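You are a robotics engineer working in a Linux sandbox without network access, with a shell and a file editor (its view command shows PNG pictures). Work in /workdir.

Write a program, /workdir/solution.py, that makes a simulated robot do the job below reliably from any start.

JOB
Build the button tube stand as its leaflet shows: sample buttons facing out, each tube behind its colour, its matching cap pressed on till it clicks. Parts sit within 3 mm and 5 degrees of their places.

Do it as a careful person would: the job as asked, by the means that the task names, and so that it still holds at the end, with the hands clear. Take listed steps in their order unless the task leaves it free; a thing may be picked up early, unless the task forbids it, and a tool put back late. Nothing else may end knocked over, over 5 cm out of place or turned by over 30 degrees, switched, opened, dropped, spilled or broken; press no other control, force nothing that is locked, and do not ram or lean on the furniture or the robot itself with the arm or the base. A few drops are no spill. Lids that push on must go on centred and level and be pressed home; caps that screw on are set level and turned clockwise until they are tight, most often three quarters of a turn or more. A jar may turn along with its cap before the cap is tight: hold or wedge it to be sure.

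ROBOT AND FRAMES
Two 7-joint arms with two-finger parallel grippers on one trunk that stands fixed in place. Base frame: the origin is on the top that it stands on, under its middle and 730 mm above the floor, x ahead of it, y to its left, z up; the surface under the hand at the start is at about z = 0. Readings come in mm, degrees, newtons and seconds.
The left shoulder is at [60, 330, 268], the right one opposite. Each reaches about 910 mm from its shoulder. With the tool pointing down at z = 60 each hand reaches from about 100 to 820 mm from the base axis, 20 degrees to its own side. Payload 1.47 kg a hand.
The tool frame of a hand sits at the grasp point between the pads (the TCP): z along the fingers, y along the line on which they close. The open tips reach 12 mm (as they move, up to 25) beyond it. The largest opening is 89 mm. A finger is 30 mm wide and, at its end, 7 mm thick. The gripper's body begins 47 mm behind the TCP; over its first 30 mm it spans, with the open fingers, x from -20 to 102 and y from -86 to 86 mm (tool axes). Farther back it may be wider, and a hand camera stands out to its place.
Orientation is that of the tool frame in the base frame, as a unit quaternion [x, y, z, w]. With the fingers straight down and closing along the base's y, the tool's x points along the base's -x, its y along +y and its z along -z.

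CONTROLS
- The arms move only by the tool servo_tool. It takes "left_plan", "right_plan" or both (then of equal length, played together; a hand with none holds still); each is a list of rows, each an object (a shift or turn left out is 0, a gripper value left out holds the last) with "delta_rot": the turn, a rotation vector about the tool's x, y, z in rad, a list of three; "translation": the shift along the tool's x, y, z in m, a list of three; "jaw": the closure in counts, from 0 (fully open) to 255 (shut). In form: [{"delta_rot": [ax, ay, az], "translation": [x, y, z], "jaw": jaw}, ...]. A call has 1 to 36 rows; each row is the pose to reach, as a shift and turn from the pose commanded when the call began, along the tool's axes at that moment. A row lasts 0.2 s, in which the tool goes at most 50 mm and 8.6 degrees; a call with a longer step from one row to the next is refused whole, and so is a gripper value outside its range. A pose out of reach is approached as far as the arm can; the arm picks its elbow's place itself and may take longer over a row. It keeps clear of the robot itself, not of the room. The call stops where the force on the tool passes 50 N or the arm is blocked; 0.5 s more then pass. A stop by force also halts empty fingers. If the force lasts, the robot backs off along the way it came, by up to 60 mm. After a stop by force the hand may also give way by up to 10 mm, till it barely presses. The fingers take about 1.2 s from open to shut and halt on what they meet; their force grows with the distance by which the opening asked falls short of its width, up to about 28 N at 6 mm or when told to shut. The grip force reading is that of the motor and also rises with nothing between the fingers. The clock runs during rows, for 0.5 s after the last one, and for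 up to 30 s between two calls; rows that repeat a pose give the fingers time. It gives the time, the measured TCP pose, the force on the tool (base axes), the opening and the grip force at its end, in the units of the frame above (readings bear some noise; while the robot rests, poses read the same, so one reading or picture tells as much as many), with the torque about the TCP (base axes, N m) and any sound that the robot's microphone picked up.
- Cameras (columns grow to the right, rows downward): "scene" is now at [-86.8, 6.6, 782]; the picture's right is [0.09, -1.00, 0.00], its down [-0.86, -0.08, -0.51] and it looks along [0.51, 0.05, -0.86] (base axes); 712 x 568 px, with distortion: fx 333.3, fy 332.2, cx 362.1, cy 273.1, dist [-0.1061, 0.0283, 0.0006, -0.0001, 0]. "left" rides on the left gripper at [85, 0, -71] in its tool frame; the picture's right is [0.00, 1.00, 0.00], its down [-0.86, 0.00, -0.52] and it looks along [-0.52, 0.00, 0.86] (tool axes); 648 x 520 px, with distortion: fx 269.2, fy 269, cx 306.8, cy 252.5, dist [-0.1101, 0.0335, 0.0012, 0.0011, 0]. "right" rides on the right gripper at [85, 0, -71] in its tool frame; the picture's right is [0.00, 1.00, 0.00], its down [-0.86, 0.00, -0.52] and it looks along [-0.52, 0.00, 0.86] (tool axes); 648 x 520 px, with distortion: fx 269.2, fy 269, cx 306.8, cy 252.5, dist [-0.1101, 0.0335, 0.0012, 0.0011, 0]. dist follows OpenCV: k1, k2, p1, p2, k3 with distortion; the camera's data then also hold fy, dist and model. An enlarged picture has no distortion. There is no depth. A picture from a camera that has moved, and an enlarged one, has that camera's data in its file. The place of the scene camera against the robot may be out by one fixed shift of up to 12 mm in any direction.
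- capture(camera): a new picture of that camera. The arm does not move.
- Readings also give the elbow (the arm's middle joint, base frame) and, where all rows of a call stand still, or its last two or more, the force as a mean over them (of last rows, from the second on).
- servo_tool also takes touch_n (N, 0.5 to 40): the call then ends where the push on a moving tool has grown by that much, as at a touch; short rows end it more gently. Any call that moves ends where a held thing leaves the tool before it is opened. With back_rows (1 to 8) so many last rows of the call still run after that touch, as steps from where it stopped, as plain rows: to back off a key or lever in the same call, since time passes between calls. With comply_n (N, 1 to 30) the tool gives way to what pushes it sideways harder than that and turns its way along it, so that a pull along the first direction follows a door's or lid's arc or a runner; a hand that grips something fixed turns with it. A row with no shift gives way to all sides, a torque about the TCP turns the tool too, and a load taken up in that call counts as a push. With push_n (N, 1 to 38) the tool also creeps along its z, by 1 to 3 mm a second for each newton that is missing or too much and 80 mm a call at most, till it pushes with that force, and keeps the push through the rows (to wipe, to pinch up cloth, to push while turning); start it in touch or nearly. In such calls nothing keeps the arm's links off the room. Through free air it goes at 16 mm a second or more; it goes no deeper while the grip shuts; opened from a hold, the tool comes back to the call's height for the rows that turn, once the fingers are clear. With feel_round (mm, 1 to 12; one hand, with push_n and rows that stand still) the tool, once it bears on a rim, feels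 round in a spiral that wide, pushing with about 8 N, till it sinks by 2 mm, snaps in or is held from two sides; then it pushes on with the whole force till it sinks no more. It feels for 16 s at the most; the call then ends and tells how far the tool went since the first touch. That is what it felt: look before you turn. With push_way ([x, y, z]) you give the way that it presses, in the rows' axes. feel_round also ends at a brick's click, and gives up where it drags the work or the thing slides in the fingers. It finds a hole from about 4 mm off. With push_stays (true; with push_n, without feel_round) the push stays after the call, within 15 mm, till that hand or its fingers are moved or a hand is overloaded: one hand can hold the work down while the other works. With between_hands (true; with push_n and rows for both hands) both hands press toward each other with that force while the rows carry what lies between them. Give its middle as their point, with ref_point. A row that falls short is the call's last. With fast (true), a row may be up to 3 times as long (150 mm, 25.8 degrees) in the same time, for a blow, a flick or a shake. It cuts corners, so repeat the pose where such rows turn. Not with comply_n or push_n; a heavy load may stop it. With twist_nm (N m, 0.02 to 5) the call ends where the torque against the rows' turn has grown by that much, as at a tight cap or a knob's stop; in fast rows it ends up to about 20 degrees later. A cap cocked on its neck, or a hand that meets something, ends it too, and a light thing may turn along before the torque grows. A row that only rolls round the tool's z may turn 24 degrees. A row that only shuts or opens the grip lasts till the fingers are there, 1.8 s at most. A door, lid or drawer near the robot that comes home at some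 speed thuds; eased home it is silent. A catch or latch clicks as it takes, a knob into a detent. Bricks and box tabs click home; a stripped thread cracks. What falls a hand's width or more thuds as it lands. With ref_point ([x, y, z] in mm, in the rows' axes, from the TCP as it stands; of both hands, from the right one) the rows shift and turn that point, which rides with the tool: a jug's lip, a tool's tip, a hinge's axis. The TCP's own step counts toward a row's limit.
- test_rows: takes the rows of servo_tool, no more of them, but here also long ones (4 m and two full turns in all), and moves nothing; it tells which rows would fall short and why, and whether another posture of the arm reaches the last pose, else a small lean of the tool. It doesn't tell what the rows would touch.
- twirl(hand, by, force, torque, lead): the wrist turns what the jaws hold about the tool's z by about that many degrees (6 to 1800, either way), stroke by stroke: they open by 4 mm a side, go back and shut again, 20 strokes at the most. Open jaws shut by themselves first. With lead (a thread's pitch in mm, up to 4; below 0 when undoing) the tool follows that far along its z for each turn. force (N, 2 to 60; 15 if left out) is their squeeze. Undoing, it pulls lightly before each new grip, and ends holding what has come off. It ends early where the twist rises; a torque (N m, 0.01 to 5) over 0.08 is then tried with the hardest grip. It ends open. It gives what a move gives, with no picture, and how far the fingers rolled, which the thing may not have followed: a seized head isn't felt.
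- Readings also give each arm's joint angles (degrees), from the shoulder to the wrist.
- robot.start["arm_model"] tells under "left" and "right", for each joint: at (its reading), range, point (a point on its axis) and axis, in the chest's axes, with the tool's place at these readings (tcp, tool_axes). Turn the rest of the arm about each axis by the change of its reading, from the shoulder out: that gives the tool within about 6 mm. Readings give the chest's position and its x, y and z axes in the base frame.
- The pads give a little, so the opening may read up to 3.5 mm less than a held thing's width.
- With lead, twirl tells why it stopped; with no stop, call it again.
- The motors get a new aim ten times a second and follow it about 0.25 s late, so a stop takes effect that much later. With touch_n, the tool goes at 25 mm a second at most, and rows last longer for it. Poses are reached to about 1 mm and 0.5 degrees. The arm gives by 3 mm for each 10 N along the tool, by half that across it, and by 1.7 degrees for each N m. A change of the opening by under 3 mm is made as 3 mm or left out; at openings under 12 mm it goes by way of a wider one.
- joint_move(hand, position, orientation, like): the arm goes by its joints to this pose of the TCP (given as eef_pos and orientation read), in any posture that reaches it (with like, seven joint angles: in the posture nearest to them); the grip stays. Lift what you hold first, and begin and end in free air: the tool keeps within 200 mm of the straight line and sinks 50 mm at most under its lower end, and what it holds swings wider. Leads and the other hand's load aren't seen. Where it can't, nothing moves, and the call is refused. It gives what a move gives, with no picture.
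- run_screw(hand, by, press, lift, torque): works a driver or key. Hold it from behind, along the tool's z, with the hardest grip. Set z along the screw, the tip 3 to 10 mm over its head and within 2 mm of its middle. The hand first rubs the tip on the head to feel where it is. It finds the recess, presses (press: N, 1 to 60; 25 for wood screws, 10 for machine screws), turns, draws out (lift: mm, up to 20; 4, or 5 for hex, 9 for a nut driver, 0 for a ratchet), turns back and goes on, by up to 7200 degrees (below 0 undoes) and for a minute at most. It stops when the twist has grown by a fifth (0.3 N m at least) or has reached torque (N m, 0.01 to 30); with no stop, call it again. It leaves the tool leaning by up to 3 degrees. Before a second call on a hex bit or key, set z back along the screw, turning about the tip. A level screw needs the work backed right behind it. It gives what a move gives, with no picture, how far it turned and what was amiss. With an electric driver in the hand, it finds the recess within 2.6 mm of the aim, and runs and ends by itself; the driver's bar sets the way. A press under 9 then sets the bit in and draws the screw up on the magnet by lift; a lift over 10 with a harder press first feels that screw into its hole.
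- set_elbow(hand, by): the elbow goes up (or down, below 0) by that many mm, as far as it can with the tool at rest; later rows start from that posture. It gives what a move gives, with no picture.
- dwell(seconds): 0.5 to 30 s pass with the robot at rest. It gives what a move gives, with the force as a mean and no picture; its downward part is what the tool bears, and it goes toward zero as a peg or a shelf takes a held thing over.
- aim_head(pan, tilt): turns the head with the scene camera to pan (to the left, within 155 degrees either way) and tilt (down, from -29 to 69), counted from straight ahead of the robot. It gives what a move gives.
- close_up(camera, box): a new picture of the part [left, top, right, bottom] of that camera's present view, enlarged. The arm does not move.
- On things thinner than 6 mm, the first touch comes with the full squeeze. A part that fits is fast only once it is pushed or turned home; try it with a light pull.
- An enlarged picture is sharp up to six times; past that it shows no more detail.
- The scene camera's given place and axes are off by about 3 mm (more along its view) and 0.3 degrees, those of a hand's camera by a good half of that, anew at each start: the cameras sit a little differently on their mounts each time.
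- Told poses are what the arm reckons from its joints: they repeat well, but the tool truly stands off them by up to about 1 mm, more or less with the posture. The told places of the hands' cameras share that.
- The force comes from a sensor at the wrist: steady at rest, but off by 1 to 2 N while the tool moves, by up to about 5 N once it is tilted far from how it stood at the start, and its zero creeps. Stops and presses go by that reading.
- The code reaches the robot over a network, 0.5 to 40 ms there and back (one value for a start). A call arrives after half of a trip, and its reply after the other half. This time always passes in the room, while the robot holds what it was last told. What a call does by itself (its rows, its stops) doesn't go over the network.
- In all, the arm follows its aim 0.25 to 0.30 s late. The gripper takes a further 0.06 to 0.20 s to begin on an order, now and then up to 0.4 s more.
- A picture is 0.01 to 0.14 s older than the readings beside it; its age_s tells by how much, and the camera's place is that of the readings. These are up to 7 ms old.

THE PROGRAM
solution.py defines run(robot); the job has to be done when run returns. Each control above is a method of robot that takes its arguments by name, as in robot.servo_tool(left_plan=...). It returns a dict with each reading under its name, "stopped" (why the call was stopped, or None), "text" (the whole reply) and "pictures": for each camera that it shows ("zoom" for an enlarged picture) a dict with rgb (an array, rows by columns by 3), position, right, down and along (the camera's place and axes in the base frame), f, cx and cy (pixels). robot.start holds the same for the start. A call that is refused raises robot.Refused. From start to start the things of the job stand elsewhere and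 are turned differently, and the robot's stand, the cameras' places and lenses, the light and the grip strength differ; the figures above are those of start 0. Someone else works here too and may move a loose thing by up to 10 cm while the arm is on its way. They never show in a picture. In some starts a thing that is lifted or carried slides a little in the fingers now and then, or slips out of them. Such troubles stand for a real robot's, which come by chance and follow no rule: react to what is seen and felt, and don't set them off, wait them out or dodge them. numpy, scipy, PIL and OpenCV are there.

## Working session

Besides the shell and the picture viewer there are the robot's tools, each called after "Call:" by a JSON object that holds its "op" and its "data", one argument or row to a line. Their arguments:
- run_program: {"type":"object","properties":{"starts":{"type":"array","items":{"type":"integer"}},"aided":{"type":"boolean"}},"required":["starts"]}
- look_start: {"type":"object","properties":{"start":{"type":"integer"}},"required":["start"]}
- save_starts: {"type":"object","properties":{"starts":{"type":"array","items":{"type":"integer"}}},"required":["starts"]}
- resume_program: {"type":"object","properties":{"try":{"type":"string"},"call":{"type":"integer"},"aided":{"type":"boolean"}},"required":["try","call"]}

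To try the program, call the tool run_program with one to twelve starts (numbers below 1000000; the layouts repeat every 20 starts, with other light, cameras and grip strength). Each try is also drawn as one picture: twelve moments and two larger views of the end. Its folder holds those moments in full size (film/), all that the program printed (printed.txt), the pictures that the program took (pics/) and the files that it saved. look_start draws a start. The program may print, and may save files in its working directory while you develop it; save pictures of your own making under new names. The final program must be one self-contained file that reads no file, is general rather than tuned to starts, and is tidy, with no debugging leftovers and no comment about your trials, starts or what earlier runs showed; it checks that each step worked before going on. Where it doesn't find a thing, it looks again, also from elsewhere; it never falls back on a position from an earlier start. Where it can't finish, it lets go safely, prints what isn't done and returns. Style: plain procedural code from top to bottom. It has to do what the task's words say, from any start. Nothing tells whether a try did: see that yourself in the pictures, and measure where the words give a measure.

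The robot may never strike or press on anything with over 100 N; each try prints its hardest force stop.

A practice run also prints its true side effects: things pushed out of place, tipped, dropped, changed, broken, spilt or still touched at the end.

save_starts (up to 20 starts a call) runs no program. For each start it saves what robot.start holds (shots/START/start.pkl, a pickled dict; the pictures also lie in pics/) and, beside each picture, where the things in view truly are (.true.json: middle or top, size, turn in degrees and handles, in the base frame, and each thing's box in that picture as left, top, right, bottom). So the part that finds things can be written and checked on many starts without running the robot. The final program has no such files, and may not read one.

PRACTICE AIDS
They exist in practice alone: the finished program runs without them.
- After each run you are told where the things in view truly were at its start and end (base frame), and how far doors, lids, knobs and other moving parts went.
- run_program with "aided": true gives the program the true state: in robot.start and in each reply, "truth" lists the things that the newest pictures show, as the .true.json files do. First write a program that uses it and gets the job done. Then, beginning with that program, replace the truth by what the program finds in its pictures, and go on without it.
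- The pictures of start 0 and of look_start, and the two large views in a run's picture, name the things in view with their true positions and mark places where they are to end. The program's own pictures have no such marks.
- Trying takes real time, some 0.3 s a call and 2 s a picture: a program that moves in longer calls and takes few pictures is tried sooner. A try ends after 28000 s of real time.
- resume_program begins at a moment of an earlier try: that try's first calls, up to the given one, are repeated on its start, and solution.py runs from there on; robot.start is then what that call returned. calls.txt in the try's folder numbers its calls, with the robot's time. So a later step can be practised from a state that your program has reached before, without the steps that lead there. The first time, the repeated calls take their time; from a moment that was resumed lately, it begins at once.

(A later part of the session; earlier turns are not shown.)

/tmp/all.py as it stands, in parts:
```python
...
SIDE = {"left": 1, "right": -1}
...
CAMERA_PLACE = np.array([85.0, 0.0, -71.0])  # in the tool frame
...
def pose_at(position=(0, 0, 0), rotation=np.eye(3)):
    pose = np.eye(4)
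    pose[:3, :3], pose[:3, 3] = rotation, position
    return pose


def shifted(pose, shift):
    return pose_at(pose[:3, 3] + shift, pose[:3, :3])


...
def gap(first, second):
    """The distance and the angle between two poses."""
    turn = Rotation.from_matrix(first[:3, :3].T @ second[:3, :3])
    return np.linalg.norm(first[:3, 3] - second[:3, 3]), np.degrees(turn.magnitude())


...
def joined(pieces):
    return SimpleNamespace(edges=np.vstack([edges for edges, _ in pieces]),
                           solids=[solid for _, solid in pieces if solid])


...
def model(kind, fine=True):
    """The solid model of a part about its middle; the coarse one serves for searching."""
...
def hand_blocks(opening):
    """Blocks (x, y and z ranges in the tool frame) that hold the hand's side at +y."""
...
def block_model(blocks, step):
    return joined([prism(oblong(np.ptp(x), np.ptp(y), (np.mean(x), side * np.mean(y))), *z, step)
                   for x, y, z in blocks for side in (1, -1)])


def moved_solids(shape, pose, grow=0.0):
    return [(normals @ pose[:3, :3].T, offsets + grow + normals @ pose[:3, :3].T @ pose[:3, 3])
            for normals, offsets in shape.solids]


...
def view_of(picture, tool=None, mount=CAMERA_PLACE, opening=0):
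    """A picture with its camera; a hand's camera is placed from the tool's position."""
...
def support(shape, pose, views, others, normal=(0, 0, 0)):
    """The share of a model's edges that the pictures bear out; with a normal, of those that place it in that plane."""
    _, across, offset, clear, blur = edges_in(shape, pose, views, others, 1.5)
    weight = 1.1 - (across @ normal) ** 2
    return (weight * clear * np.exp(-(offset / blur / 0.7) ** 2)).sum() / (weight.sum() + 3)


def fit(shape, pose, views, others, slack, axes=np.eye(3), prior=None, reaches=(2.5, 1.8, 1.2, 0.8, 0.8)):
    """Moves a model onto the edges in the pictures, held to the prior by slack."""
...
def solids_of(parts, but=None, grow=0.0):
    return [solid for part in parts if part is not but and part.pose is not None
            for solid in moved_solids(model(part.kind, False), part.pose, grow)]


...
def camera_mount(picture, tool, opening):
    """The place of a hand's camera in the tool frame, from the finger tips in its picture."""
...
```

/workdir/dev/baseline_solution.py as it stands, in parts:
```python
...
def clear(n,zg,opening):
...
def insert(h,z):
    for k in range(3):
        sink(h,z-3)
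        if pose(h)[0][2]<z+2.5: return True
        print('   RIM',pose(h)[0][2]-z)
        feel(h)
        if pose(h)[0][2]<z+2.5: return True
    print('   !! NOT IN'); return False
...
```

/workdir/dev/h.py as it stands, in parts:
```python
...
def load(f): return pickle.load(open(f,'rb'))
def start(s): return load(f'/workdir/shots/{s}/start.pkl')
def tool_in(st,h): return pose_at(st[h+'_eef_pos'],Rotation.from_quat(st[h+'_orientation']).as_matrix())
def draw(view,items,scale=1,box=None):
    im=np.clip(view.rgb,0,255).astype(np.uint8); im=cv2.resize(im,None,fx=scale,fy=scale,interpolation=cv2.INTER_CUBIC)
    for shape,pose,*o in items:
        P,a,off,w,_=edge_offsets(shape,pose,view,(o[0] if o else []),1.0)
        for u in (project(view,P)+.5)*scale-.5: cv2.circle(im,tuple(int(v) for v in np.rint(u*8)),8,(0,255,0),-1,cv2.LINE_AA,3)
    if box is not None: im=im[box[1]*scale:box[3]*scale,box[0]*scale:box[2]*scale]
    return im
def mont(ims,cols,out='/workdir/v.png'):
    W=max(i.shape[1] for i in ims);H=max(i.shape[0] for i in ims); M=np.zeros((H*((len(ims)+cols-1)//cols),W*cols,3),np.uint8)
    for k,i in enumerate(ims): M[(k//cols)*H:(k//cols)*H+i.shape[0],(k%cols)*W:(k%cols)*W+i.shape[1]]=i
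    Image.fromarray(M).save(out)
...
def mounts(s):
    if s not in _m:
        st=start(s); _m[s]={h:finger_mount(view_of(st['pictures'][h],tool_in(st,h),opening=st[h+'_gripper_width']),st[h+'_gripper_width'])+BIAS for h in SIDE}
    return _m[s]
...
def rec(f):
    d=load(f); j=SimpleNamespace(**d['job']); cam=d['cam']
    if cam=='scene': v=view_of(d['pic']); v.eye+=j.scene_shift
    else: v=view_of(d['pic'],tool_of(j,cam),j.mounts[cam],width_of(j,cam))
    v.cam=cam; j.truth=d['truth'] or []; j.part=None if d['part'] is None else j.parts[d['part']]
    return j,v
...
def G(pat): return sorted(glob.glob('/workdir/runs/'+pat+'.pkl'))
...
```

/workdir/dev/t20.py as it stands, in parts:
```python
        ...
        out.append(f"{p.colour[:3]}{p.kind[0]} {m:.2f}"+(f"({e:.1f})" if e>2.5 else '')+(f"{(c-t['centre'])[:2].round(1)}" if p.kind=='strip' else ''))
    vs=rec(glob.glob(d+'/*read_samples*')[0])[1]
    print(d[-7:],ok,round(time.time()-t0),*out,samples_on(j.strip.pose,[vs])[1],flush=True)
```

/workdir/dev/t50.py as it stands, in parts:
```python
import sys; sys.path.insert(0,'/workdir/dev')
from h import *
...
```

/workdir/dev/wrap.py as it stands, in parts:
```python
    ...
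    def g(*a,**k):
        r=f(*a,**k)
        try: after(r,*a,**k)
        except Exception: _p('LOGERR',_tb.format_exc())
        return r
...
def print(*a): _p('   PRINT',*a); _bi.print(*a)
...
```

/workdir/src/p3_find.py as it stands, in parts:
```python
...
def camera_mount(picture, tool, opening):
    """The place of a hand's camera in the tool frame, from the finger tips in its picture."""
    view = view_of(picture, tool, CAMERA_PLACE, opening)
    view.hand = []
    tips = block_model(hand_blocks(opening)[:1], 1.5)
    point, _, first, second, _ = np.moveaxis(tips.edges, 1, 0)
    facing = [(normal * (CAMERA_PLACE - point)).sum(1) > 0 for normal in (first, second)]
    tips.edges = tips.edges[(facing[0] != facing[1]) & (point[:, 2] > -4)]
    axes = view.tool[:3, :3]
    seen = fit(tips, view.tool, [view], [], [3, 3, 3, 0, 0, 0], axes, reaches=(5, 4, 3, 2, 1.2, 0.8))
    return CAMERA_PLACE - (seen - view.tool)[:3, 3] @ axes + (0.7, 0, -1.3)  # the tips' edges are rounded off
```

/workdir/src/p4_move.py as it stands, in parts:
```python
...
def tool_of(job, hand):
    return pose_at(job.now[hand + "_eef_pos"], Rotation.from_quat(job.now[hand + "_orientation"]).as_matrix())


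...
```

```bash
cd /workdir && grep -E "track|samples|search|hold " runs/044_start64/log.txt | cut -c1-170 | head -40; awk '/^  243 /,/^  249 /' runs/044_start63/log.txt | cut -c1-240; python - <<'E'
import sys; sys.path.insert(0,'dev')
from h import *
ims=[]
for f in G('044_start64/*set_in*')[1:3]+G('044_start55/*set_in*')[1:2]+G('044_start64/*build_in*')[:1]:
    j,v=rec(f); print(f, support(model('base'),j.base.pose,[v],solids_of(j.parts,j.base)))
    ims.append(draw(v,[(model('base'),j.base.pose,solids_of(j.parts,j.base)+v.hand)]))
mont(ims,2)
E
```

```text
   search base merit 0.67 (array([246.42,  -4.83,  21.  ]), array([-0. , -0. , -0.1])) no truth
   search base merit 0.77 (array([246.11,  -5.23,  21.  ]), array([-0.  , -0.  , -0.14])) no truth
   track base sup 0.66 moved [-5.13  5.72  0.  ] no truth
   search holed plate merit 0.56 (array([356.09,   0.32,  26.  ]), array([  -0.  ,    0.  , -179.55])) err [1.09 0.32 0.  ] yaw 0.45 tilt 0.0/0
   search sample strip merit 0.50 (array([439.24,  -0.28,  31.  ]), array([-0.  , -0.  ,  0.03])) err [-0.76 -0.28  0.  ] yaw 0.03 tilt 0.0/0
   search blue cap merit 0.55 (array([ 433.86, -296.54,   19.  ]), array([ 0.  , -0.  , 59.74])) err [ 3.86 -1.54  0.  ] yaw 0.00 tilt 0.0/0
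   search purple cap merit 0.53 (array([ 367.51, -211.12,   19.  ]), array([  -0.  ,   -0.  , -172.64])) err [ 2.51 -0.12 -0.  ] yaw 0.00 tilt 0.0/0
   search pink cap merit 0.52 (array([ 367.94, -366.93,   19.  ]), array([  0.  ,  -0.  , 138.66])) err [ 2.94 -1.93  0.  ] yaw 0.00 tilt 0.0/0
   search orange cap merit 0.57 (array([ 301.21, -295.42,   19.  ]), array([  0.  ,   0.  , 179.47])) err [ 1.21 -0.42 -0.  ] yaw 0.00 tilt 0.0/0
   search black cap merit 0.54 (array([ 367.88, -297.  ,   19.  ]), array([ -0.  ,   0.  , 160.87])) no truth
   search white cap merit 0.47 (array([ 302.35, -366.59,   19.  ]), array([ 0.  , -0.  , 70.58])) no truth
   search teal cap merit 0.57 (array([ 300.61, -224.4 ,   19.  ]), array([-0.  ,  0.  , 51.62])) err [ 0.61  0.6  -0.  ] yaw 0.00 tilt 0.0/0
   search end piece merit 0.51 (array([221.15, 245.68,  44.5 ]), array([ 0. , -0. , -0.5])) err [ 1.15  0.68 -0.5 ] yaw -0.50 tilt 0.0/0
   search end piece merit 0.46 (array([ 220.97, -244.95,   44.5 ]), array([  0.  ,  -0.  , 179.59])) err [ 0.97  0.05 -0.5 ] yaw -0.41 tilt 0.0/0
   search blue tube merit 0.53 (array([299.79, 364.86,  54.  ]), array([   0.  ,   -0.  , -136.02])) err [-0.21 -0.14 -0.  ] yaw 0.00 tilt 0.0/0
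   search purple tube merit 0.42 (array([429.33, 294.43,  54.  ]), array([ -0.  ,   0.  , -10.49])) err [-0.67 -0.57  0.  ] yaw 0.00 tilt 0.0/0
   search pink tube merit 0.43 (array([300.17, 225.36,  54.  ]), array([  0.  ,  -0.  , -55.98])) err [0.17 0.36 0.  ] yaw 0.00 tilt 0.0/0
   search orange tube merit 0.38 (array([364.51, 295.13,  54.  ]), array([-0.  , -0.  , 47.09])) err [-0.49  0.13  0.  ] yaw 0.00 tilt 0.0/0
   search black tube merit 0.52 (array([364.56, 224.82,  54.  ]), array([ -0.  ,  -0.  , 149.79])) err [-0.44 -0.18 -0.  ] yaw 0.00 tilt 0.0/0
   search white tube merit 0.38 (array([300.36, 295.01,  54.  ]), array([   0.  ,    0.  , -177.27])) err [0.36 0.01 0.  ] yaw 0.00 tilt 0.0/0
   search teal tube merit 0.41 (array([364.79, 364.78,  54.  ]), array([-0.  ,  0.  , 71.15])) err [-0.21 -0.22 -0.  ] yaw 0.00 tilt 0.0/0
   pic 17 007__read_samples_scene
   samples True shift [-4.02  5.76 -2.56] {'left': array([ 86.07,   0.4 , -72.56]), 'right': array([ 85.  ,  -0.01, -70.83])}
   track end piece sup 0.69 moved [ 0.45 -2.96  0.  ] err [ 1.6  -2.28 -0.5 ] yaw 0.42 tilt 0.0/0
   hold end piece [ 0.  -0.  31.3] err [-11.28 -92.82  40.1 ] yaw 0.46 tilt 0.4/0
   track base !! None
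   track base sup 0.65 moved [ 1.64 -2.34  0.  ] no truth
   search end piece merit 0.50 (array([222.58, 246.93,  43.44]), array([ -0.5 ,   0.15, 179.37])) err [ 1.58  0.93 -1.56] yaw -0.63 tilt 0.5/0
   track end piece sup 0.71 moved [-0.68 -3.35  0.05] err [ 0.9  -2.42 -1.51] yaw -0.74 tilt 0.5/0
   hold end piece [-0.28  0.   30.6 ] err [ 1.42 -0.16 -1.4 ] yaw -0.08 tilt 0.4/1
   track base !! None
   track base sup 0.87 moved [-3.16  2.38 -0.  ] no truth
   search end piece merit 0.47 (array([222.15, 245.05,  43.53]), array([  0.67,  -0.38, 179.46])) err [ 2.15  0.05 -1.47] yaw -0.54 tilt 0.8/0
   track end piece sup 0.70 moved [-1.05 -3.05  0.05] err [ 1.1  -3.   -1.42] yaw -0.11 tilt 0.7/0
   hold end piece [-0.03  0.   32.73] err [ 1.31 -0.89 -1.83] yaw -0.11 tilt 0.4/1
   track base !! None
   track base sup 0.66 moved [ 3.21 -3.04  0.  ] no truth
   search end piece merit 0.48 (array([221.53, 244.54,  43.32]), array([  0.49,  -1.12, 178.87])) err [ 1.53  0.54 -1.68] yaw -1.13 tilt 1.2/0
   track end piece sup 0.73 moved [ 1.05 -2.85  0.  ] err [ 2.58 -2.32 -1.68] yaw 0.57 tilt 1.2/0
   hold end piece [-0.4   0.   30.96] err [ 1.33 -0.79 -1.36] yaw 0.05 tilt 0.4/1
  243 r 646.9 servo at [ 219.7 -243.3   60.7] hd 180.0 ln 0.0 F [-0.3, -0.8, 1.0] w 28.1 J [ 63 -66 -58 181 -58  66  64] {'touch_n': 5}  
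  245 r 649.7 servo at [ 219.8 -243.4   60.8] hd 180.0 ln 0.0 F [-0.3, -0.7, 0.9] w 25.2 J [ 63 -66 -58 181 -58  66  64]   
  246 r 652.0 servo at [ 220.1 -242.5   87.9] hd 180.1 ln 0.5 F [0.4, -1.1, 0.9] w 25.2 J [ 63 -71 -50 180 -50  71  62]  stopped in row 3 (right hand): the arm was blocked (forearm on somethi 
  247 r 654.1 servo at [ 219.8 -236.8   93. ] hd 181.0 ln 1.6 F [1.1, 0.2, 1.4] w 25.2 J [ 62 -72 -48 179 -48  71  61]  stopped in row 2 (right hand): the arm was blocked; the commanded pose 
  248 r 656.2 servo at [281.5   0.4 218.7] hd 179.8 ln 0.1 F [-0.3, -0.8, 0.7] w 88.4 J [112 -21 -51 132 -19  64  72]   
   pic 249 070_end_piece_build_in_right
   track base sup 0.95 moved [ 0.05  1.03 -0.  ] no truth
  250 r 657.3 servo at [289.6  -0.3 218.5] hd 179.8 ln 0.0 F [-0.6, -0.7, 1.0] w 88.4 J [112 -21 -52 131 -18  63  70]   
  251 r 661.7 joint at [ 299.4 -449.4  269.8] hd 269.8 ln 0.2 F [-0.2, -0.8, 0.9] w 88.4 J [ -28  -42    1  146    0   77 -117]   
  252 l 664.4 joint at [ 288.7 -279.1  219.2] hd 89.9 ln 0.2 F [-0.2, 0.2, 0.1] w 26.4 J [ 68  38   2  64  -2  78 -20]   
  253 l 665.8 servo at [ 229.5 -278.1  219.9] hd 90.0 ln 0.2 F [-0.1, 0.0, -0.1] w 88.4 J [ 72  33   4  72  -2  74 -14]   
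   pic 254 071_end_piece_relocate_left
  255 l 668.8 servo at [ 254.8 -243.5  220.5] hd 180.1 ln 0.4 F [0.1, 0.1, -0.2] w 88.4 J [ 81  28 -12  82   6  71  68]   
   pic 256 072_end_piece_relocate_left
  257 l 671.9 servo at [ 230.2 -208.6  219.9] hd 269.9 ln 0.1 F [-0.1, -0.1, 0.3] w 88.4 J [ 92  20 -24  94   9  67 157]   
   pic 258 073_end_piece_relocate_left
  259 l 673.1 servo at [ 290.4 -208.1  219.8] hd 269.7 ln 0.3 F [-0.2, 0.2, -0.3] w 88.4 J [ 88  25 -27  88  12  70 149]   
  260 l 679.1 joint at [299.4 449.9 269.9] hd 89.8 ln 0.2 F [-0.4, 0.0, -0.2] w 88.4 J [ -27  -43    0  146    0   77 -117]   
   pic 261 074_end_piece_relocate_scene
   search end piece merit 0.38 (array([ 222.7 , -248.25,   37.22]), array([-18.71,  -2.64,   1.22])) err [-180.3  -248.25  -19.78] yaw 1.22 tilt 18.9/80
  262 l 700.5 joint at [320.  390.6 259.9] hd 180.0 ln 0.1 F [-0.2, 0.4, 0.0] w 88.4 J [-13 -43   0 147   0  75 -13]   
  263 l 701.2 servo at [320.1 390.7 260.1] hd 179.9 ln 0.2 F [-0.2, 0.3, -0.1] w 88.4 J [-13 -43   0 147   0  75 -13]   
   pic 264 075_end_piece_relocate_left
  265 l 704.1 servo at [321.2 132.7 260.2] hd 180.0 ln 0.1 F [-0.2, 0.2, -0.1] w 88.4 J [  0 -34  30 138  17  73  21]   
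   pic 266 076_end_piece_relocate_left
  267 l 707.6 joint at [300.5 451.4 270. ] hd 90.1 ln 0.2 F [0.1, 0.2, 0.0] w 88.4 J [ -28  -42    0  146    0   77 -117]   
  268 r 711.4 joint at [ 320.1 -128.3  260.5] hd 180.3 ln 0.2 F [-0.7, -0.6, 0.5] w 88.4 J [ 36 -29   2 139   1  70  37]   
  269 r 712.1 servo at [ 319.9 -128.3  260.4] hd 179.9 ln 0.3 F [-0.3, -0.9, 0.7] w 88.4 J [ 36 -29   2 139   1  70  37]   
   pic 270 077_end_piece_relocate_right
  271 r 714.3 servo at [ 320.1 -388.9  259.2] hd 179.9 ln 0.3 F [-0.6, -0.5, 0.7] w 88.4 J [ 20 -48 -24 147 -18  79   6]   
   pic 272 078_end_piece_relocate_right
  273 r 717.6 joint at [ 299.9 -449.7  269.5] hd 269.8 ln 0.1 F [-0.7, -0.6, 1.0] w 88.4 J [ -28  -43    1  146    1   77 -117]   
   pic 274 079_end_piece_relocate_scene
   search end piece merit 0.36 (array([ 248.89, -161.19,   54.89]), array([ -9.34, -21.55,   2.94])) err [-154.11 -161.19   -2.11] yaw 2.94 tilt 23.4/80
  275 l 744.5 joint at [ 289.4 -195.9  219.3] hd 90.0 ln 0.3 F [0.0, 0.0, 0.0] w 88.4 J [ 65  20   2  92  -1  68 -23]   
  276 l 746.2 servo at [ 249.2 -196.1  219.6] hd 90.0 ln 0.1 F [-0.1, 0.0, 0.0] w 88.4 J [ 67  18   4  96  -1  67 -19]   
   pic 277 080_end_piece_relocate_left
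  278 l 749.3 servo at [ 284.  -161.   219.8] hd 180.0 ln 0.2 F [-0.2, -0.1, -0.3] w 88.4 J [ 70  14  -5 101   2  65  64]   
   pic 279 081_end_piece_relocate_left
  280 l 752.3 servo at [ 249.2 -126.6  220.2] hd 270.0 ln 0.1 F [-0.1, 0.1, 0.2] w 88.4 J [ 76   5  -8 112   1  63 157]   
   pic 281 082_end_piece_relocate_left
  282 l 753.4 servo at [ 289.8 -126.6  220.8] hd 269.8 ln 0.0 F [-0.2, -0.3, 0.3] w 88.4 J [ 73   8 -10 108   2  64 152]   
  283 l 759.4 joint at [300.1 449.4 269.7] hd 90.0 ln 0.2 F [-0.2, 0.1, 0.0] w 88.4 J [ -28  -43    1  146    1   77 -117]   
   pic 284 083_end_piece_relocate_scene
   search end piece merit 0.35 (array([ 243.92, -148.19,   52.74]), array([-167.89,    5.29, -177.97])) err [-159.08 -148.19   -4.26] yaw 2.03 tilt 166.8/80
  285 l 780.4 joint at [290.3 390.8 259.6] hd 179.9 ln 0.3 F [-0.3, 0.2, 0.0] w 88.4 J [-15 -50   0 151   0  79 -15]   
  286 l 781.2 servo at [280.3 390.9 259.4] hd 179.8 ln 0.2 F [-0.2, 0.0, 0.2] w 88.4 J [-15 -52   0 152   0  80 -16]   
   pic 287 084_end_piece_relocate_left
  288 l 782.0 servo at [290.1 390.9 259.6] hd 179.8 ln 0.3 F [-0.3, 0.0, 0.2] w 88.4 J [-15 -50   0 151   0  79 -15]   
  289 l 784.8 joint at [300.1 450.1 270.1] hd 89.9 ln 0.0 F [-0.1, 0.2, 0.2] w 88.4 J [ -28  -42    1  146    0   77 -117]   
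  290 r 789.0 joint at [289.5 131.8 259.8] hd 180.0 ln 0.0 F [-0.9, -0.7, 0.8] w 88.4 J [ 61   8   3 102   0  70  64]   
  291 r 789.8 servo at [280.3 131.3 259.5] hd 180.0 ln 0.1 F [-0.4, -0.7, 0.9] w 88.4 J [ 61   7   4 104   0  70  65]   
   pic 292 085_end_piece_relocate_right
  293 r 790.7 servo at [290.2 131.3 259.8] hd 180.0 ln 0.0 F [-0.7, -0.6, 0.9] w 88.4 J [ 60   8   3 102   0  70  64]   
  294 r 794.9 joint at [ 299.9 -449.4  270.4] hd 269.6 ln 0.3 F [-0.6, -0.7, 1.3] w 88.4 J [ -28  -43    1  146    1   77 -117]   
  295 l 799.2 joint at [ 290.4 -129.4  260.1] hd 179.9 ln 0.3 F [-0.1, 0.3, 0.1] w 88.4 J [ 61   8   3 103  -1  70  64]   
  296 l 800.0 servo at [ 280.8 -128.5  259.9] hd 179.8 ln 0.3 F [-0.1, -0.1, 0.2] w 88.4 J [ 62   6   3 104  -1  70  64]   
   pic 297 086_end_piece_relocate_left
  298 l 801.0 servo at [ 290.5 -128.8  260.1] hd 179.9 ln 0.3 F [-0.2, 0.0, 0.1] w 88.4 J [ 61   7   3 103   0  70  64]   
  299 l 805.2 joint at [300.2 449.7 269.8] hd 89.9 ln 0.1 F [-0.4, 0.2, 0.2] w 88.4 J [ -28  -43    1  146    0   77 -117]   
  300 r 808.0 joint at [ 289.6 -388.6  260.1] hd 180.0 ln 0.2 F [-0.4, -0.7, 1.1] w 88.4 J [-14 -50   0 151   0  79 -14]   
  301 r 808.8 servo at [ 280.5 -387.7  259.7] hd 180.0 ln 0.2 F [-0.4, -0.6, 0.9] w 88.4 J [-14 -52  -1 152  -1  80 -14]   
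   pic 302 087_end_piece_relocate_right
  303 r 809.6 servo at [ 290.4 -388.3  260.1] hd 180.0 ln 0.2 F [-0.4, -0.8, 1.1] w 88.4 J [-14 -50   0 151   0  79 -14]   
  304 r 812.4 joint at [ 300.  -449.7  270.2] hd 270.0 ln 0.2 F [-0.4, -0.5, 0.7] w 88.4 J [ -27  -42    1  146    0   77 -117]   
   pic 305 088_end_piece_relocate_scene
   search end piece merit 0.36 (array([ 267.2 , -144.39,   28.47]), array([ 87.31,   3.14, -89.81])) err [-135.8  -144.39  -28.53] yaw -89.81 tilt 87.3/80
  306 l 841.0 joint at [ 290.2 -179.2  220.1] hd 89.9 ln 0.1 F [-0.2, 0.2, 0.0] w 88.4 J [ 64  18   2  96  -1  67 -24]   
  307 l 841.8 servo at [ 269.3 -178.3  219.9] hd 90.0 ln 0.1 F [-0.2, 0.6, 0.3] w 88.4 J [ 65  16   3  98  -1  66 -22]   
   pic 308 089_end_piece_relocate_left
  309 l 845.6 servo at [ 299.9 -145.7  220. ] hd 179.8 ln 0.3 F [-0.2, 0.3, -0.1] w 88.4 J [ 68  12  -6 103   2  65  62]   
   pic 310 090_end_piece_relocate_left
  311 l 848.7 servo at [ 267.2 -108.9  219.7] hd 270.3 ln 0.3 F [-0.2, 0.4, -0.1] w 88.4 J [ 72   4  -8 114   0  62 155]   
   pic 312 091_end_piece_relocate_left
  313 l 849.5 servo at [ 289.8 -109.9  219.7] hd 270.1 ln 0.2 F [-0.2, 0.0, 0.2] w 88.4 J [ 71   6  -9 112   1  63 152]   
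  314 l 855.5 joint at [299.8 450.1 269.7] hd 89.8 ln 0.2 F [-0.1, 0.1, 0.3] w 88.4 J [ -27  -42    0  146    0   77 -117]   
   pic 315 092_end_piece_relocate_scene
   search end piece merit 0.52 (array([403.63,   1.07,  54.27]), array([ 3.83, 80.46,  4.12])) err [ 0.63  1.07 -2.73] yaw 4.12 tilt 80.5/80
   PRINT I can't find the end piece
   !! relocate end piece False
/workdir/runs/044_start64/016_end_piece_set_in_right.pkl 0.43261524904346915
/workdir/runs/044_start64/023_end_piece_set_in_right.pkl 0.1859505447450795
/workdir/runs/044_start55/010_end_piece_set_in_left.pkl 0.9162019363878203
/workdir/runs/044_start64/010_end_piece_build_in_right.pkl 0.35278505971791935
```

View /workdir/v.png

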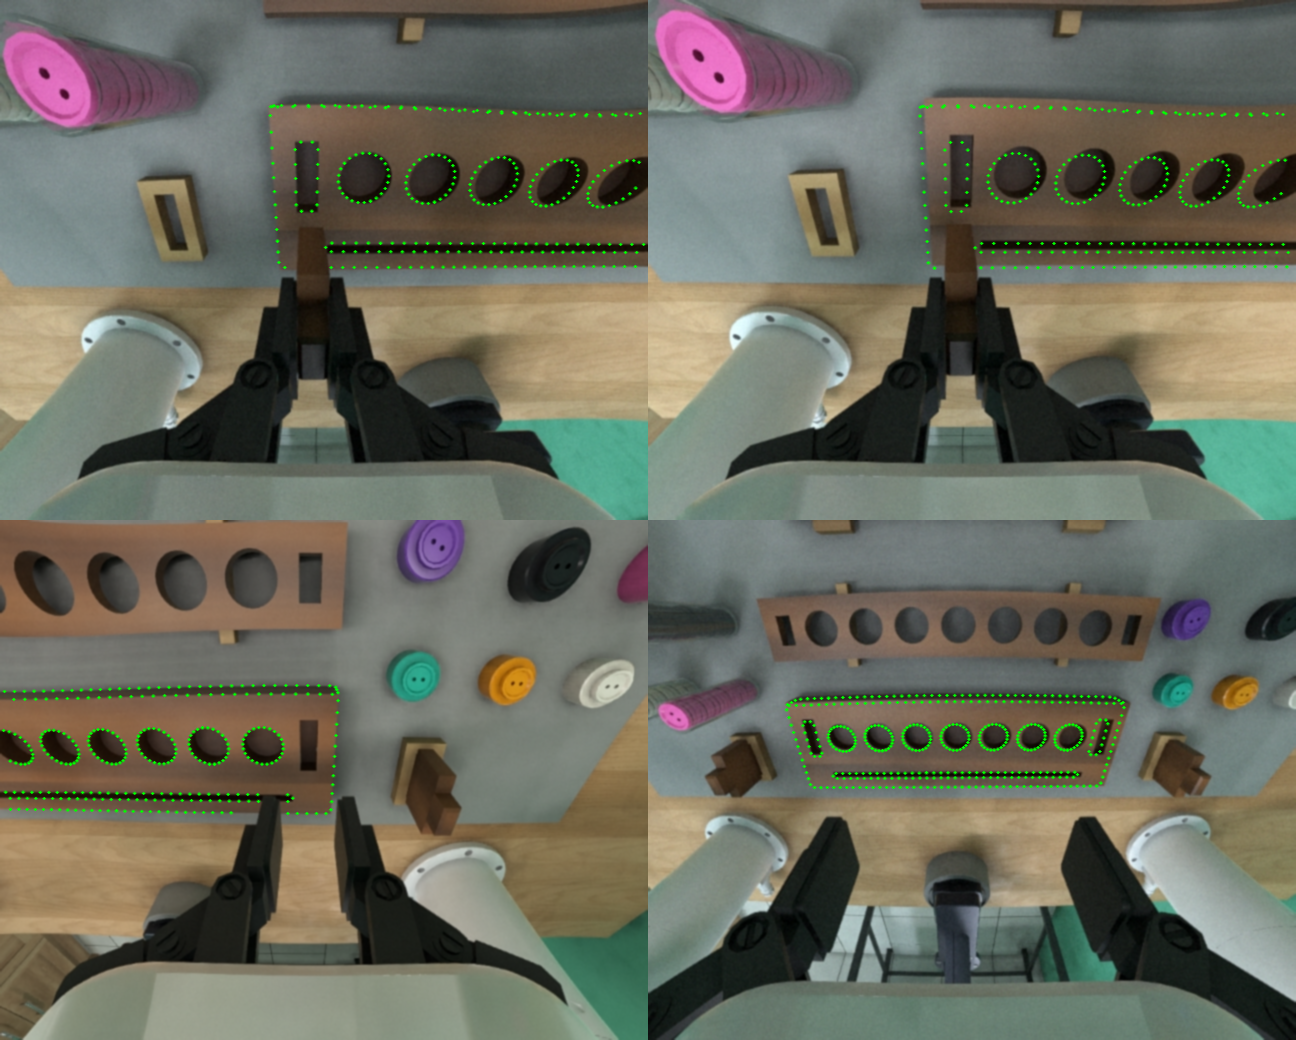

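```bash
cd /workdir && cat > dev/t52.py <<'E'
import sys; sys.path.insert(0,'/workdir/dev')
from h import *
def kit():
    P=[]
    for k,at in(('base',(240,0,21)),('plate',(355,0,26))):
        m=model(k); e=m.edges.copy(); e[:,0]+=np.subtract(at,(300,0,20)); P.append((e,moved_solids(m,pose_at(np.subtract(at,(300,0,20))))[0]))
    return joined(P)
K=kit()
for pat in sys.argv[1:]:
  for f in G(pat)[:14]:
    j,v=rec(f)
    if v.cam=='scene' or j.base.pose is None: continue
    T=[t for t in (load(G(f[14:].split('/')[0]+'/*read_samples*')[0])['truth']) if t['name']=='holed plate'][0]['centre']
    p0=pose_at(np.add(T,(-55,0,-6)))
    p=fit(K,p0,[v],[],[9,9,9,2,2,2],reaches=(6,5,4,3,2,1.2,.8,.8))
    s=support(K,p,[v],[])
    # camera true = p0 inv(p) camera told
    C=pose_at(v.eye,v.tool[:3,:3]); D=np.linalg.inv(C)@p0@np.linalg.inv(p)@C
    print(f[14:60],f'sup {support(K,p0,[v],[]):.2f}->{s:.2f}','mount',j.mounts[v.cam],'dpos',D[:3,3],'drot',Rotation.from_matrix(D[:3,:3]).as_rotvec(degrees=True),'tcp',v.tool[:3,3].round(), 'told vs joints', gap(v.tool,tool_of(j,v.cam))[1].round(2))
E
python dev/t52.py '044_start64/0[01]*' '044_start55/00*' '040_start64/00*'
```

```text
044_start64/002__survey_left.pkl sup 0.80->0.87 mount [ 86.07   0.4  -72.56] dpos [ 0.97 -0.5  -1.55] drot [0.08 0.05 0.02] tcp [346. 385. 260.] told vs joints 0.07
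044_start64/003__survey_left.pkl sup 0.79->0.86 mount [ 86.07   0.4  -72.56] dpos [ 0.61  0.72 -1.02] drot [ 0.06  0.01 -0.03] tcp [347. 126. 260.] told vs joints 0.09
044_start64/004__survey_right.pkl sup 0.28->0.88 mount [ 85.    -0.01 -70.83] dpos [-3.85 -1.91  3.12] drot [-0.03 -0.01  0.  ] tcp [ 346. -135.  260.] told vs joints 0.07
044_start64/005__survey_right.pkl sup 0.35->0.92 mount [ 85.    -0.01 -70.83] dpos [-4.32 -0.8   2.13] drot [-0.03  0.07  0.04] tcp [ 347. -394.  260.] told vs joints 0.14
044_start64/008_end_piece_pick_right.pkl sup 0.39->0.95 mount [ 85.    -0.01 -70.83] dpos [-3.92 -2.11  3.99] drot [ 0.07 -0.02 -0.  ] tcp [221. 246. 111.] told vs joints 0.08
044_start64/009_end_piece_set_in_right.pkl sup 0.28->0.95 mount [ 85.    -0.01 -70.83] dpos [-3.77 -2.22  3.95] drot [ 0.09 -0.01 -0.01] tcp [210. 153. 116.] told vs joints 0.09
044_start64/010_end_piece_build_in_right.pkl sup 0.25->0.94 mount [ 85.    -0.01 -70.83] dpos [-3.62 -2.04  3.95] drot [ 0.09 -0.11 -0.02] tcp [281.   1. 220.] told vs joints 0.07
044_start64/011_end_piece_relocate_right.pkl sup 0.39->0.90 mount [ 85.    -0.01 -70.83] dpos [-3.13 -2.29  3.31] drot [-0.01 -0.07 -0.06] tcp [234. 258. 220.] told vs joints 0.06
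044_start64/012_end_piece_relocate_right.pkl sup 0.29->0.96 mount [ 85.    -0.01 -70.83] dpos [-3.08 -1.11  4.04] drot [ 0.19 -0.22  0.05] tcp [257. 244. 221.] told vs joints 0.14
044_start64/013_end_piece_relocate_right.pkl sup 0.40->0.95 mount [ 85.    -0.01 -70.83] dpos [-4.57 -1.98  4.05] drot [0.04 0.13 0.09] tcp [230. 208. 220.] told vs joints 0.06
044_start55/002__survey_left.pkl sup 0.60->0.92 mount [ 84.28  -0.56 -71.28] dpos [-0.56  0.46 -0.36] drot [0.29 0.03 0.12] tcp [348. 404. 260.] told vs joints 0.11
044_start55/003__survey_left.pkl sup 0.68->0.90 mount [ 84.28  -0.56 -71.28] dpos [0.07 1.67 0.17] drot [ 0.38 -0.11  0.16] tcp [348. 144. 260.] told vs joints 0.06
044_start55/004__survey_right.pkl sup 0.71->0.91 mount [ 84.23   1.29 -70.62] dpos [-0.31  0.17 -0.2 ] drot [-0.09 -0.11  0.07] tcp [ 348. -116.  260.] told vs joints 0.11
044_start55/005__survey_right.pkl sup 0.83->0.93 mount [ 84.23   1.29 -70.62] dpos [-0.35  0.46 -0.74] drot [-0.08 -0.06  0.04] tcp [ 349. -375.  260.] told vs joints 0.14
044_start55/008_end_piece_pick_left.pkl sup 0.91->0.95 mount [ 84.28  -0.56 -71.28] dpos [-0.34  0.58 -0.27] drot [0.11 0.01 0.16] tcp [ 221. -245.  110.] told vs joints 0.17
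044_start55/009_end_piece_set_in_left.pkl sup 0.77->0.94 mount [ 84.28  -0.56 -71.28] dpos [-0.09  0.65  0.25] drot [ 0.16 -0.19  0.16] tcp [ 211. -153.  117.] told vs joints 0.12
040_start64/002__survey_left.pkl sup 0.85->0.87 mount [ 86.08   0.4  -72.55] dpos [ 0.27 -0.6  -1.33] drot [ 0.04  0.08 -0.01] tcp [346. 385. 260.] told vs joints 0.08
040_start64/003__survey_left.pkl sup 0.74->0.85 mount [ 86.08   0.4  -72.55] dpos [ 0.24  1.21 -1.09] drot [0.01 0.06 0.26] tcp [347. 126. 260.] told vs joints 0.08
040_start64/004__survey_right.pkl sup 0.29->0.89 mount [ 85.01  -0.03 -70.8 ] dpos [-3.74 -2.04  3.17] drot [-0.03 -0.02 -0.03] tcp [ 346. -135.  260.] told vs joints 0.15
040_start64/005__survey_right.pkl sup 0.33->0.91 mount [ 85.01  -0.03 -70.8 ] dpos [-4.54 -0.2   1.59] drot [0.05 0.1  0.04] tcp [ 346. -395.  260.] told vs joints 0.09
040_start64/008_end_piece_pick_right.pkl sup 0.33->0.95 mount [ 85.01  -0.03 -70.8 ] dpos [-4.02 -2.48  4.05] drot [ 0.01 -0.01 -0.03] tcp [222. 245. 111.] told vs joints 0.08
040_start64/009_end_piece_set_in_right.pkl sup 0.26->0.94 mount [ 85.01  -0.03 -70.8 ] dpos [-4.11 -2.27  3.95] drot [ 0.08  0.03 -0.02] tcp [211. 153. 116.] told vs joints 0.08
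```

Call:
{"op": "save_starts", "data": {
  "starts": [64]
}}

```text
shots/64: start.pkl, pics/000_scene.true.json, pics/000_right.true.json, pics/000_left.true.json
```

```bash
cd /workdir && ls shots | wc -l && python - <<'E'
import sys; sys.path.insert(0,'dev')
from h import *
st=start(64); ims=[]
for h,m in (('right',None),('right',(81.1,-2.2,-66.9)),('left',None)):
    t=tool_in(st,h); o=st[h+'_gripper_width']; m=camera_mount(st['pictures'][h],t,o) if m is None else np.array(m)
    v=view_of(st['pictures'][h],t,m-(0.7,0,-1.3),o); v.hand=[]
    tips=block_model(hand_blocks(o)[:1],1.5); print(m,o)
    ims.append(draw(v,[(tips,v.tool)],3,(120,260,500,380)))
mont(ims,1)
E
```

```text
41
[ 85.    -0.01 -70.83] 88.8
[ 81.1  -2.2 -66.9] 88.8
[ 86.08   0.4  -72.55] 88.8
```

View /workdir/v.png

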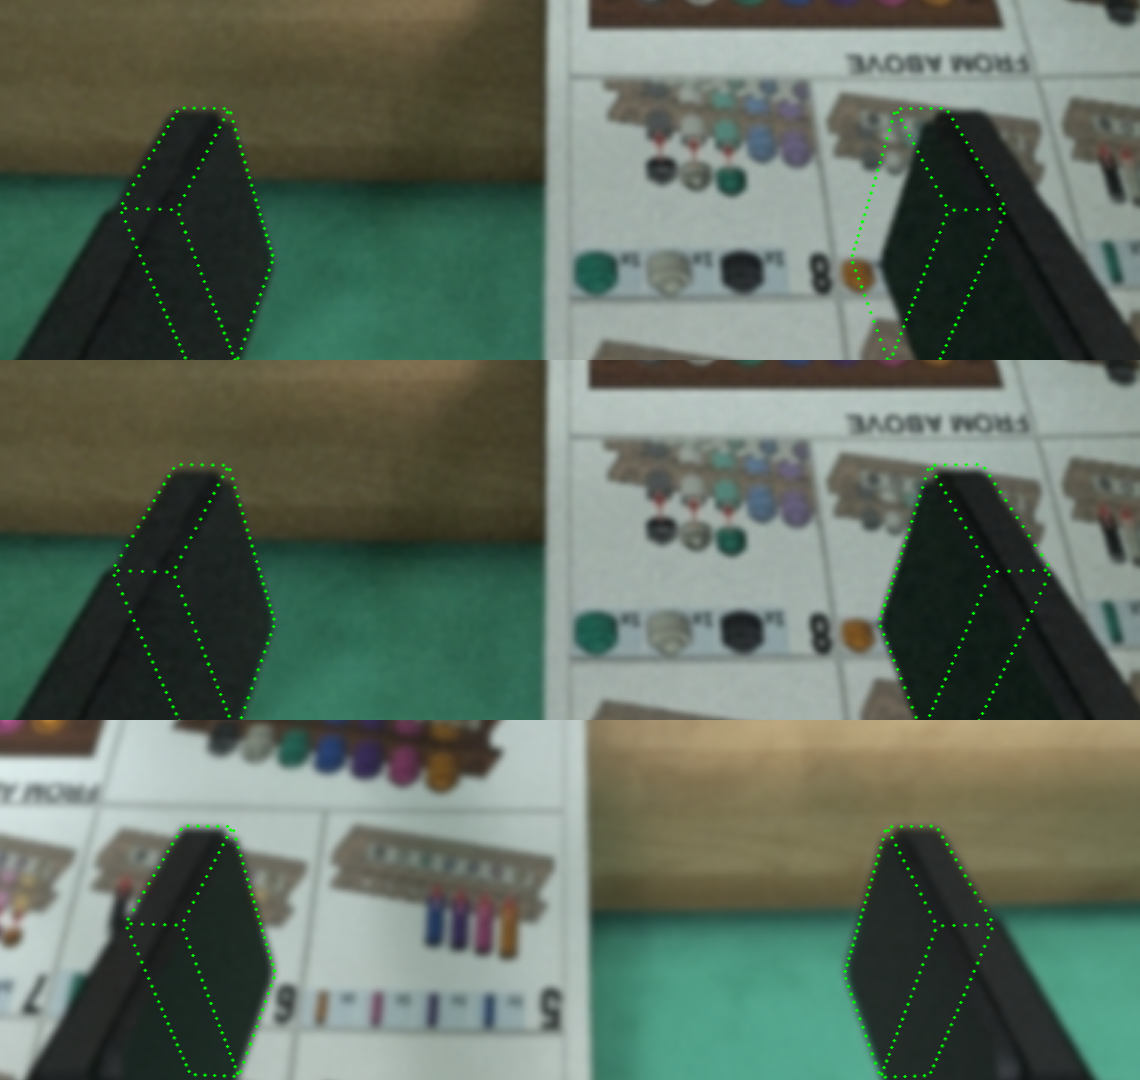

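Call:
{"op": "save_starts", "data": {
  "starts": [200,201,202,203,204,205,206,207,208,209,210,211,212,213,214,215,216,217,218,219]
}}

```text
shots/200: start.pkl, pics/000_scene.true.json, pics/000_right.true.json, pics/000_left.true.json
shots/201: start.pkl, pics/000_scene.true.json, pics/000_right.true.json, pics/000_left.true.json
shots/202: start.pkl, pics/000_scene.true.json, pics/000_right.true.json, pics/000_left.true.json
shots/203: start.pkl, pics/000_scene.true.json, pics/000_right.true.json, pics/000_left.true.json
shots/204: start.pkl, pics/000_scene.true.json, pics/000_right.true.json, pics/000_left.true.json
shots/205: start.pkl, pics/000_scene.true.json, pics/000_right.true.json, pics/000_left.true.json
shots/206: start.pkl, pics/000_scene.true.json, pics/000_right.true.json, pics/000_left.true.json
shots/207: start.pkl, pics/000_scene.true.json, pics/000_right.true.json, pics/000_left.true.json
shots/208: start.pkl, pics/000_scene.true.json, pics/000_right.true.json, pics/000_left.true.json
shots/209: start.pkl, pics/000_scene.true.json, pics/000_right.true.json, pics/000_left.true.json
shots/210: start.pkl, pics/000_scene.true.json, pics/000_right.true.json, pics/000_left.true.json
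shots/211: start.pkl, pics/000_scene.true.json, pics/000_right.true.json, pics/000_left.true.json
shots/212: start.pkl, pics/000_scene.true.json, pics/000_right.true.json, pics/000_left.true.json
shots/213: start.pkl, pics/000_scene.true.json, pics/000_right.true.json, pics/000_left.true.json
shots/214: start.pkl, pics/000_scene.true.json, pics/000_right.true.json, pics/000_left.true.json
shots/215: start.pkl, pics/000_scene.true.json, pics/000_right.true.json, pics/000_left.true.json
shots/216: start.pkl, pics/000_scene.true.json, pics/000_right.true.json, pics/000_left.true.json
shots/217: start.pkl, pics/000_scene.true.json, pics/000_right.true.json, pics/000_left.true.json
shots/218: start.pkl, pics/000_scene.true.json, pics/000_right.true.json, pics/000_left.true.json
shots/219: start.pkl, pics/000_scene.true.json, pics/000_right.true.json, pics/000_left.true.json
```

Call:
{"op": "save_starts", "data": {
  "starts": [220,221,222,223,224,225,226,227,228,229,230,231,232,233,234,235,236,237,238,239]
}}

```text
shots/220: start.pkl, pics/000_scene.true.json, pics/000_right.true.json, pics/000_left.true.json
shots/221: start.pkl, pics/000_scene.true.json, pics/000_right.true.json, pics/000_left.true.json
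shots/222: start.pkl, pics/000_scene.true.json, pics/000_right.true.json, pics/000_left.true.json
shots/223: start.pkl, pics/000_scene.true.json, pics/000_right.true.json, pics/000_left.true.json
shots/224: start.pkl, pics/000_scene.true.json, pics/000_right.true.json, pics/000_left.true.json
shots/225: start.pkl, pics/000_scene.true.json, pics/000_right.true.json, pics/000_left.true.json
shots/226: start.pkl, pics/000_scene.true.json, pics/000_right.true.json, pics/000_left.true.json
shots/227: start.pkl, pics/000_scene.true.json, pics/000_right.true.json, pics/000_left.true.json
shots/228: start.pkl, pics/000_scene.true.json, pics/000_right.true.json, pics/000_left.true.json
shots/229: start.pkl, pics/000_scene.true.json, pics/000_right.true.json, pics/000_left.true.json
shots/230: start.pkl, pics/000_scene.true.json, pics/000_right.true.json, pics/000_left.true.json
shots/231: start.pkl, pics/000_scene.true.json, pics/000_right.true.json, pics/000_left.true.json
shots/232: start.pkl, pics/000_scene.true.json, pics/000_right.true.json, pics/000_left.true.json
shots/233: start.pkl, pics/000_scene.true.json, pics/000_right.true.json, pics/000_left.true.json
shots/234: start.pkl, pics/000_scene.true.json, pics/000_right.true.json, pics/000_left.true.json
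shots/235: start.pkl, pics/000_scene.true.json, pics/000_right.true.json, pics/000_left.true.json
shots/236: start.pkl, pics/000_scene.true.json, pics/000_right.true.json, pics/000_left.true.json
shots/237: start.pkl, pics/000_scene.true.json, pics/000_right.true.json, pics/000_left.true.json
shots/238: start.pkl, pics/000_scene.true.json, pics/000_right.true.json, pics/000_left.true.json
shots/239: start.pkl, pics/000_scene.true.json, pics/000_right.true.json, pics/000_left.true.json
```

Call:
{"op": "save_starts", "data": {
  "starts": [240,241,242,243,244,245,246,247,248,249,250,251,252,253,254,255,256,257,258,259]
}}

```text
shots/240: start.pkl, pics/000_scene.true.json, pics/000_right.true.json, pics/000_left.true.json
shots/241: start.pkl, pics/000_scene.true.json, pics/000_right.true.json, pics/000_left.true.json
shots/242: start.pkl, pics/000_scene.true.json, pics/000_right.true.json, pics/000_left.true.json
shots/243: start.pkl, pics/000_scene.true.json, pics/000_right.true.json, pics/000_left.true.json
shots/244: start.pkl, pics/000_scene.true.json, pics/000_right.true.json, pics/000_left.true.json
shots/245: start.pkl, pics/000_scene.true.json, pics/000_right.true.json, pics/000_left.true.json
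shots/246: start.pkl, pics/000_scene.true.json, pics/000_right.true.json, pics/000_left.true.json
shots/247: start.pkl, pics/000_scene.true.json, pics/000_right.true.json, pics/000_left.true.json
shots/248: start.pkl, pics/000_scene.true.json, pics/000_right.true.json, pics/000_left.true.json
shots/249: start.pkl, pics/000_scene.true.json, pics/000_right.true.json, pics/000_left.true.json
shots/250: start.pkl, pics/000_scene.true.json, pics/000_right.true.json, pics/000_left.true.json
shots/251: start.pkl, pics/000_scene.true.json, pics/000_right.true.json, pics/000_left.true.json
shots/252: start.pkl, pics/000_scene.true.json, pics/000_right.true.json, pics/000_left.true.json
shots/253: start.pkl, pics/000_scene.true.json, pics/000_right.true.json, pics/000_left.true.json
shots/254: start.pkl, pics/000_scene.true.json, pics/000_right.true.json, pics/000_left.true.json
shots/255: start.pkl, pics/000_scene.true.json, pics/000_right.true.json, pics/000_left.true.json
shots/256: start.pkl, pics/000_scene.true.json, pics/000_right.true.json, pics/000_left.true.json
shots/257: start.pkl, pics/000_scene.true.json, pics/000_right.true.json, pics/000_left.true.json
shots/258: start.pkl, pics/000_scene.true.json, pics/000_right.true.json, pics/000_left.true.json
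shots/259: start.pkl, pics/000_scene.true.json, pics/000_right.true.json, pics/000_left.true.json
```

```bash
cd /workdir && python - <<'E'
def sub(f,a,b):
    s=open(f).read(); assert s.count(a)==1,(f,a,s.count(a)); open(f,'w').write(s.replace(a,b))
sub('src/p3_find.py','''    seen = fit(tips, view.tool, [view], [], [3, 3, 3, 0, 0, 0], axes, reaches=(5, 4, 3, 2, 1.2, 0.8))
''','''    fits = [fit(tips, shifted(view.tool, axes @ shift), [view], [], [3, 3, 3, 0, 0, 0], axes, view.tool,
                (4, 3, 2, 1.2, 0.8, 0.8)) for shift in product((0, -4, 4), repeat=3)]
    seen = max(fits, key=lambda pose: support(tips, pose, [view], []))
''')
E
cat > dev/t53.py <<'E'
import sys; sys.path.insert(0,'/workdir/dev')
from h import *
old={}; exec(''.join(open(f).read() for f in sorted(glob.glob('/workdir/dev/src_1200/p*.py'))),old)
_s=support; S=[]
def support(*a): r=_s(*a); S.append((r,a[1][:3,3].copy())); return r
def one(s):
    st=start(s); out=[]
    for h in SIDE:
        t=tool_in(st,h); o=st[h+'_gripper_width']; S.clear(); t0=time.time()
        a=old['camera_mount'](st['pictures'][h],t,o); g=camera_mount.__globals__; g['support']=support
        b=camera_mount(st['pictures'][h],t,o); best=max(S,key=lambda e:e[0])
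        sec=max([e[0] for e in S if np.linalg.norm(e[1]-best[1])>1]+[0])
        out.append((s,h,a-CAMERA_PLACE,b-CAMERA_PLACE,best[0],sec,sum(np.linalg.norm(e[1]-best[1])<.5 for e in S),time.time()-t0))
    return out
if __name__=='__main__':
    from multiprocessing import Pool
    with Pool(2) as P: R=sum(P.map(one,sorted(int(d) for d in os.listdir('/workdir/shots'))),[])
    print(len(R),'std',np.std([r[3] for r in R],0),'mean',np.mean([r[3] for r in R],0),'time',np.mean([r[-1] for r in R]),'sup pct',np.percentile([r[4] for r in R],[0,5,50]))
    for r in R:
        if np.linalg.norm(r[2]-r[3])>.4 or r[4]<.7 or r[4]-r[5]<.08 or r[6]<4: print(r[0],r[1],r[2],r[3],f'sup {r[4]:.2f} second {r[5]:.2f} n {r[6]}')
E
python dev/t53.py
```

```text
202 std [1.32 1.05 1.72] mean [-0.12  0.    0.11] time 0.2950330111059812 sup pct [0.78 0.81 0.84]
64 right [-0.   -0.01  0.17] [-3.36 -2.13  4.01] sup 0.83 second 0.65 n 5
```

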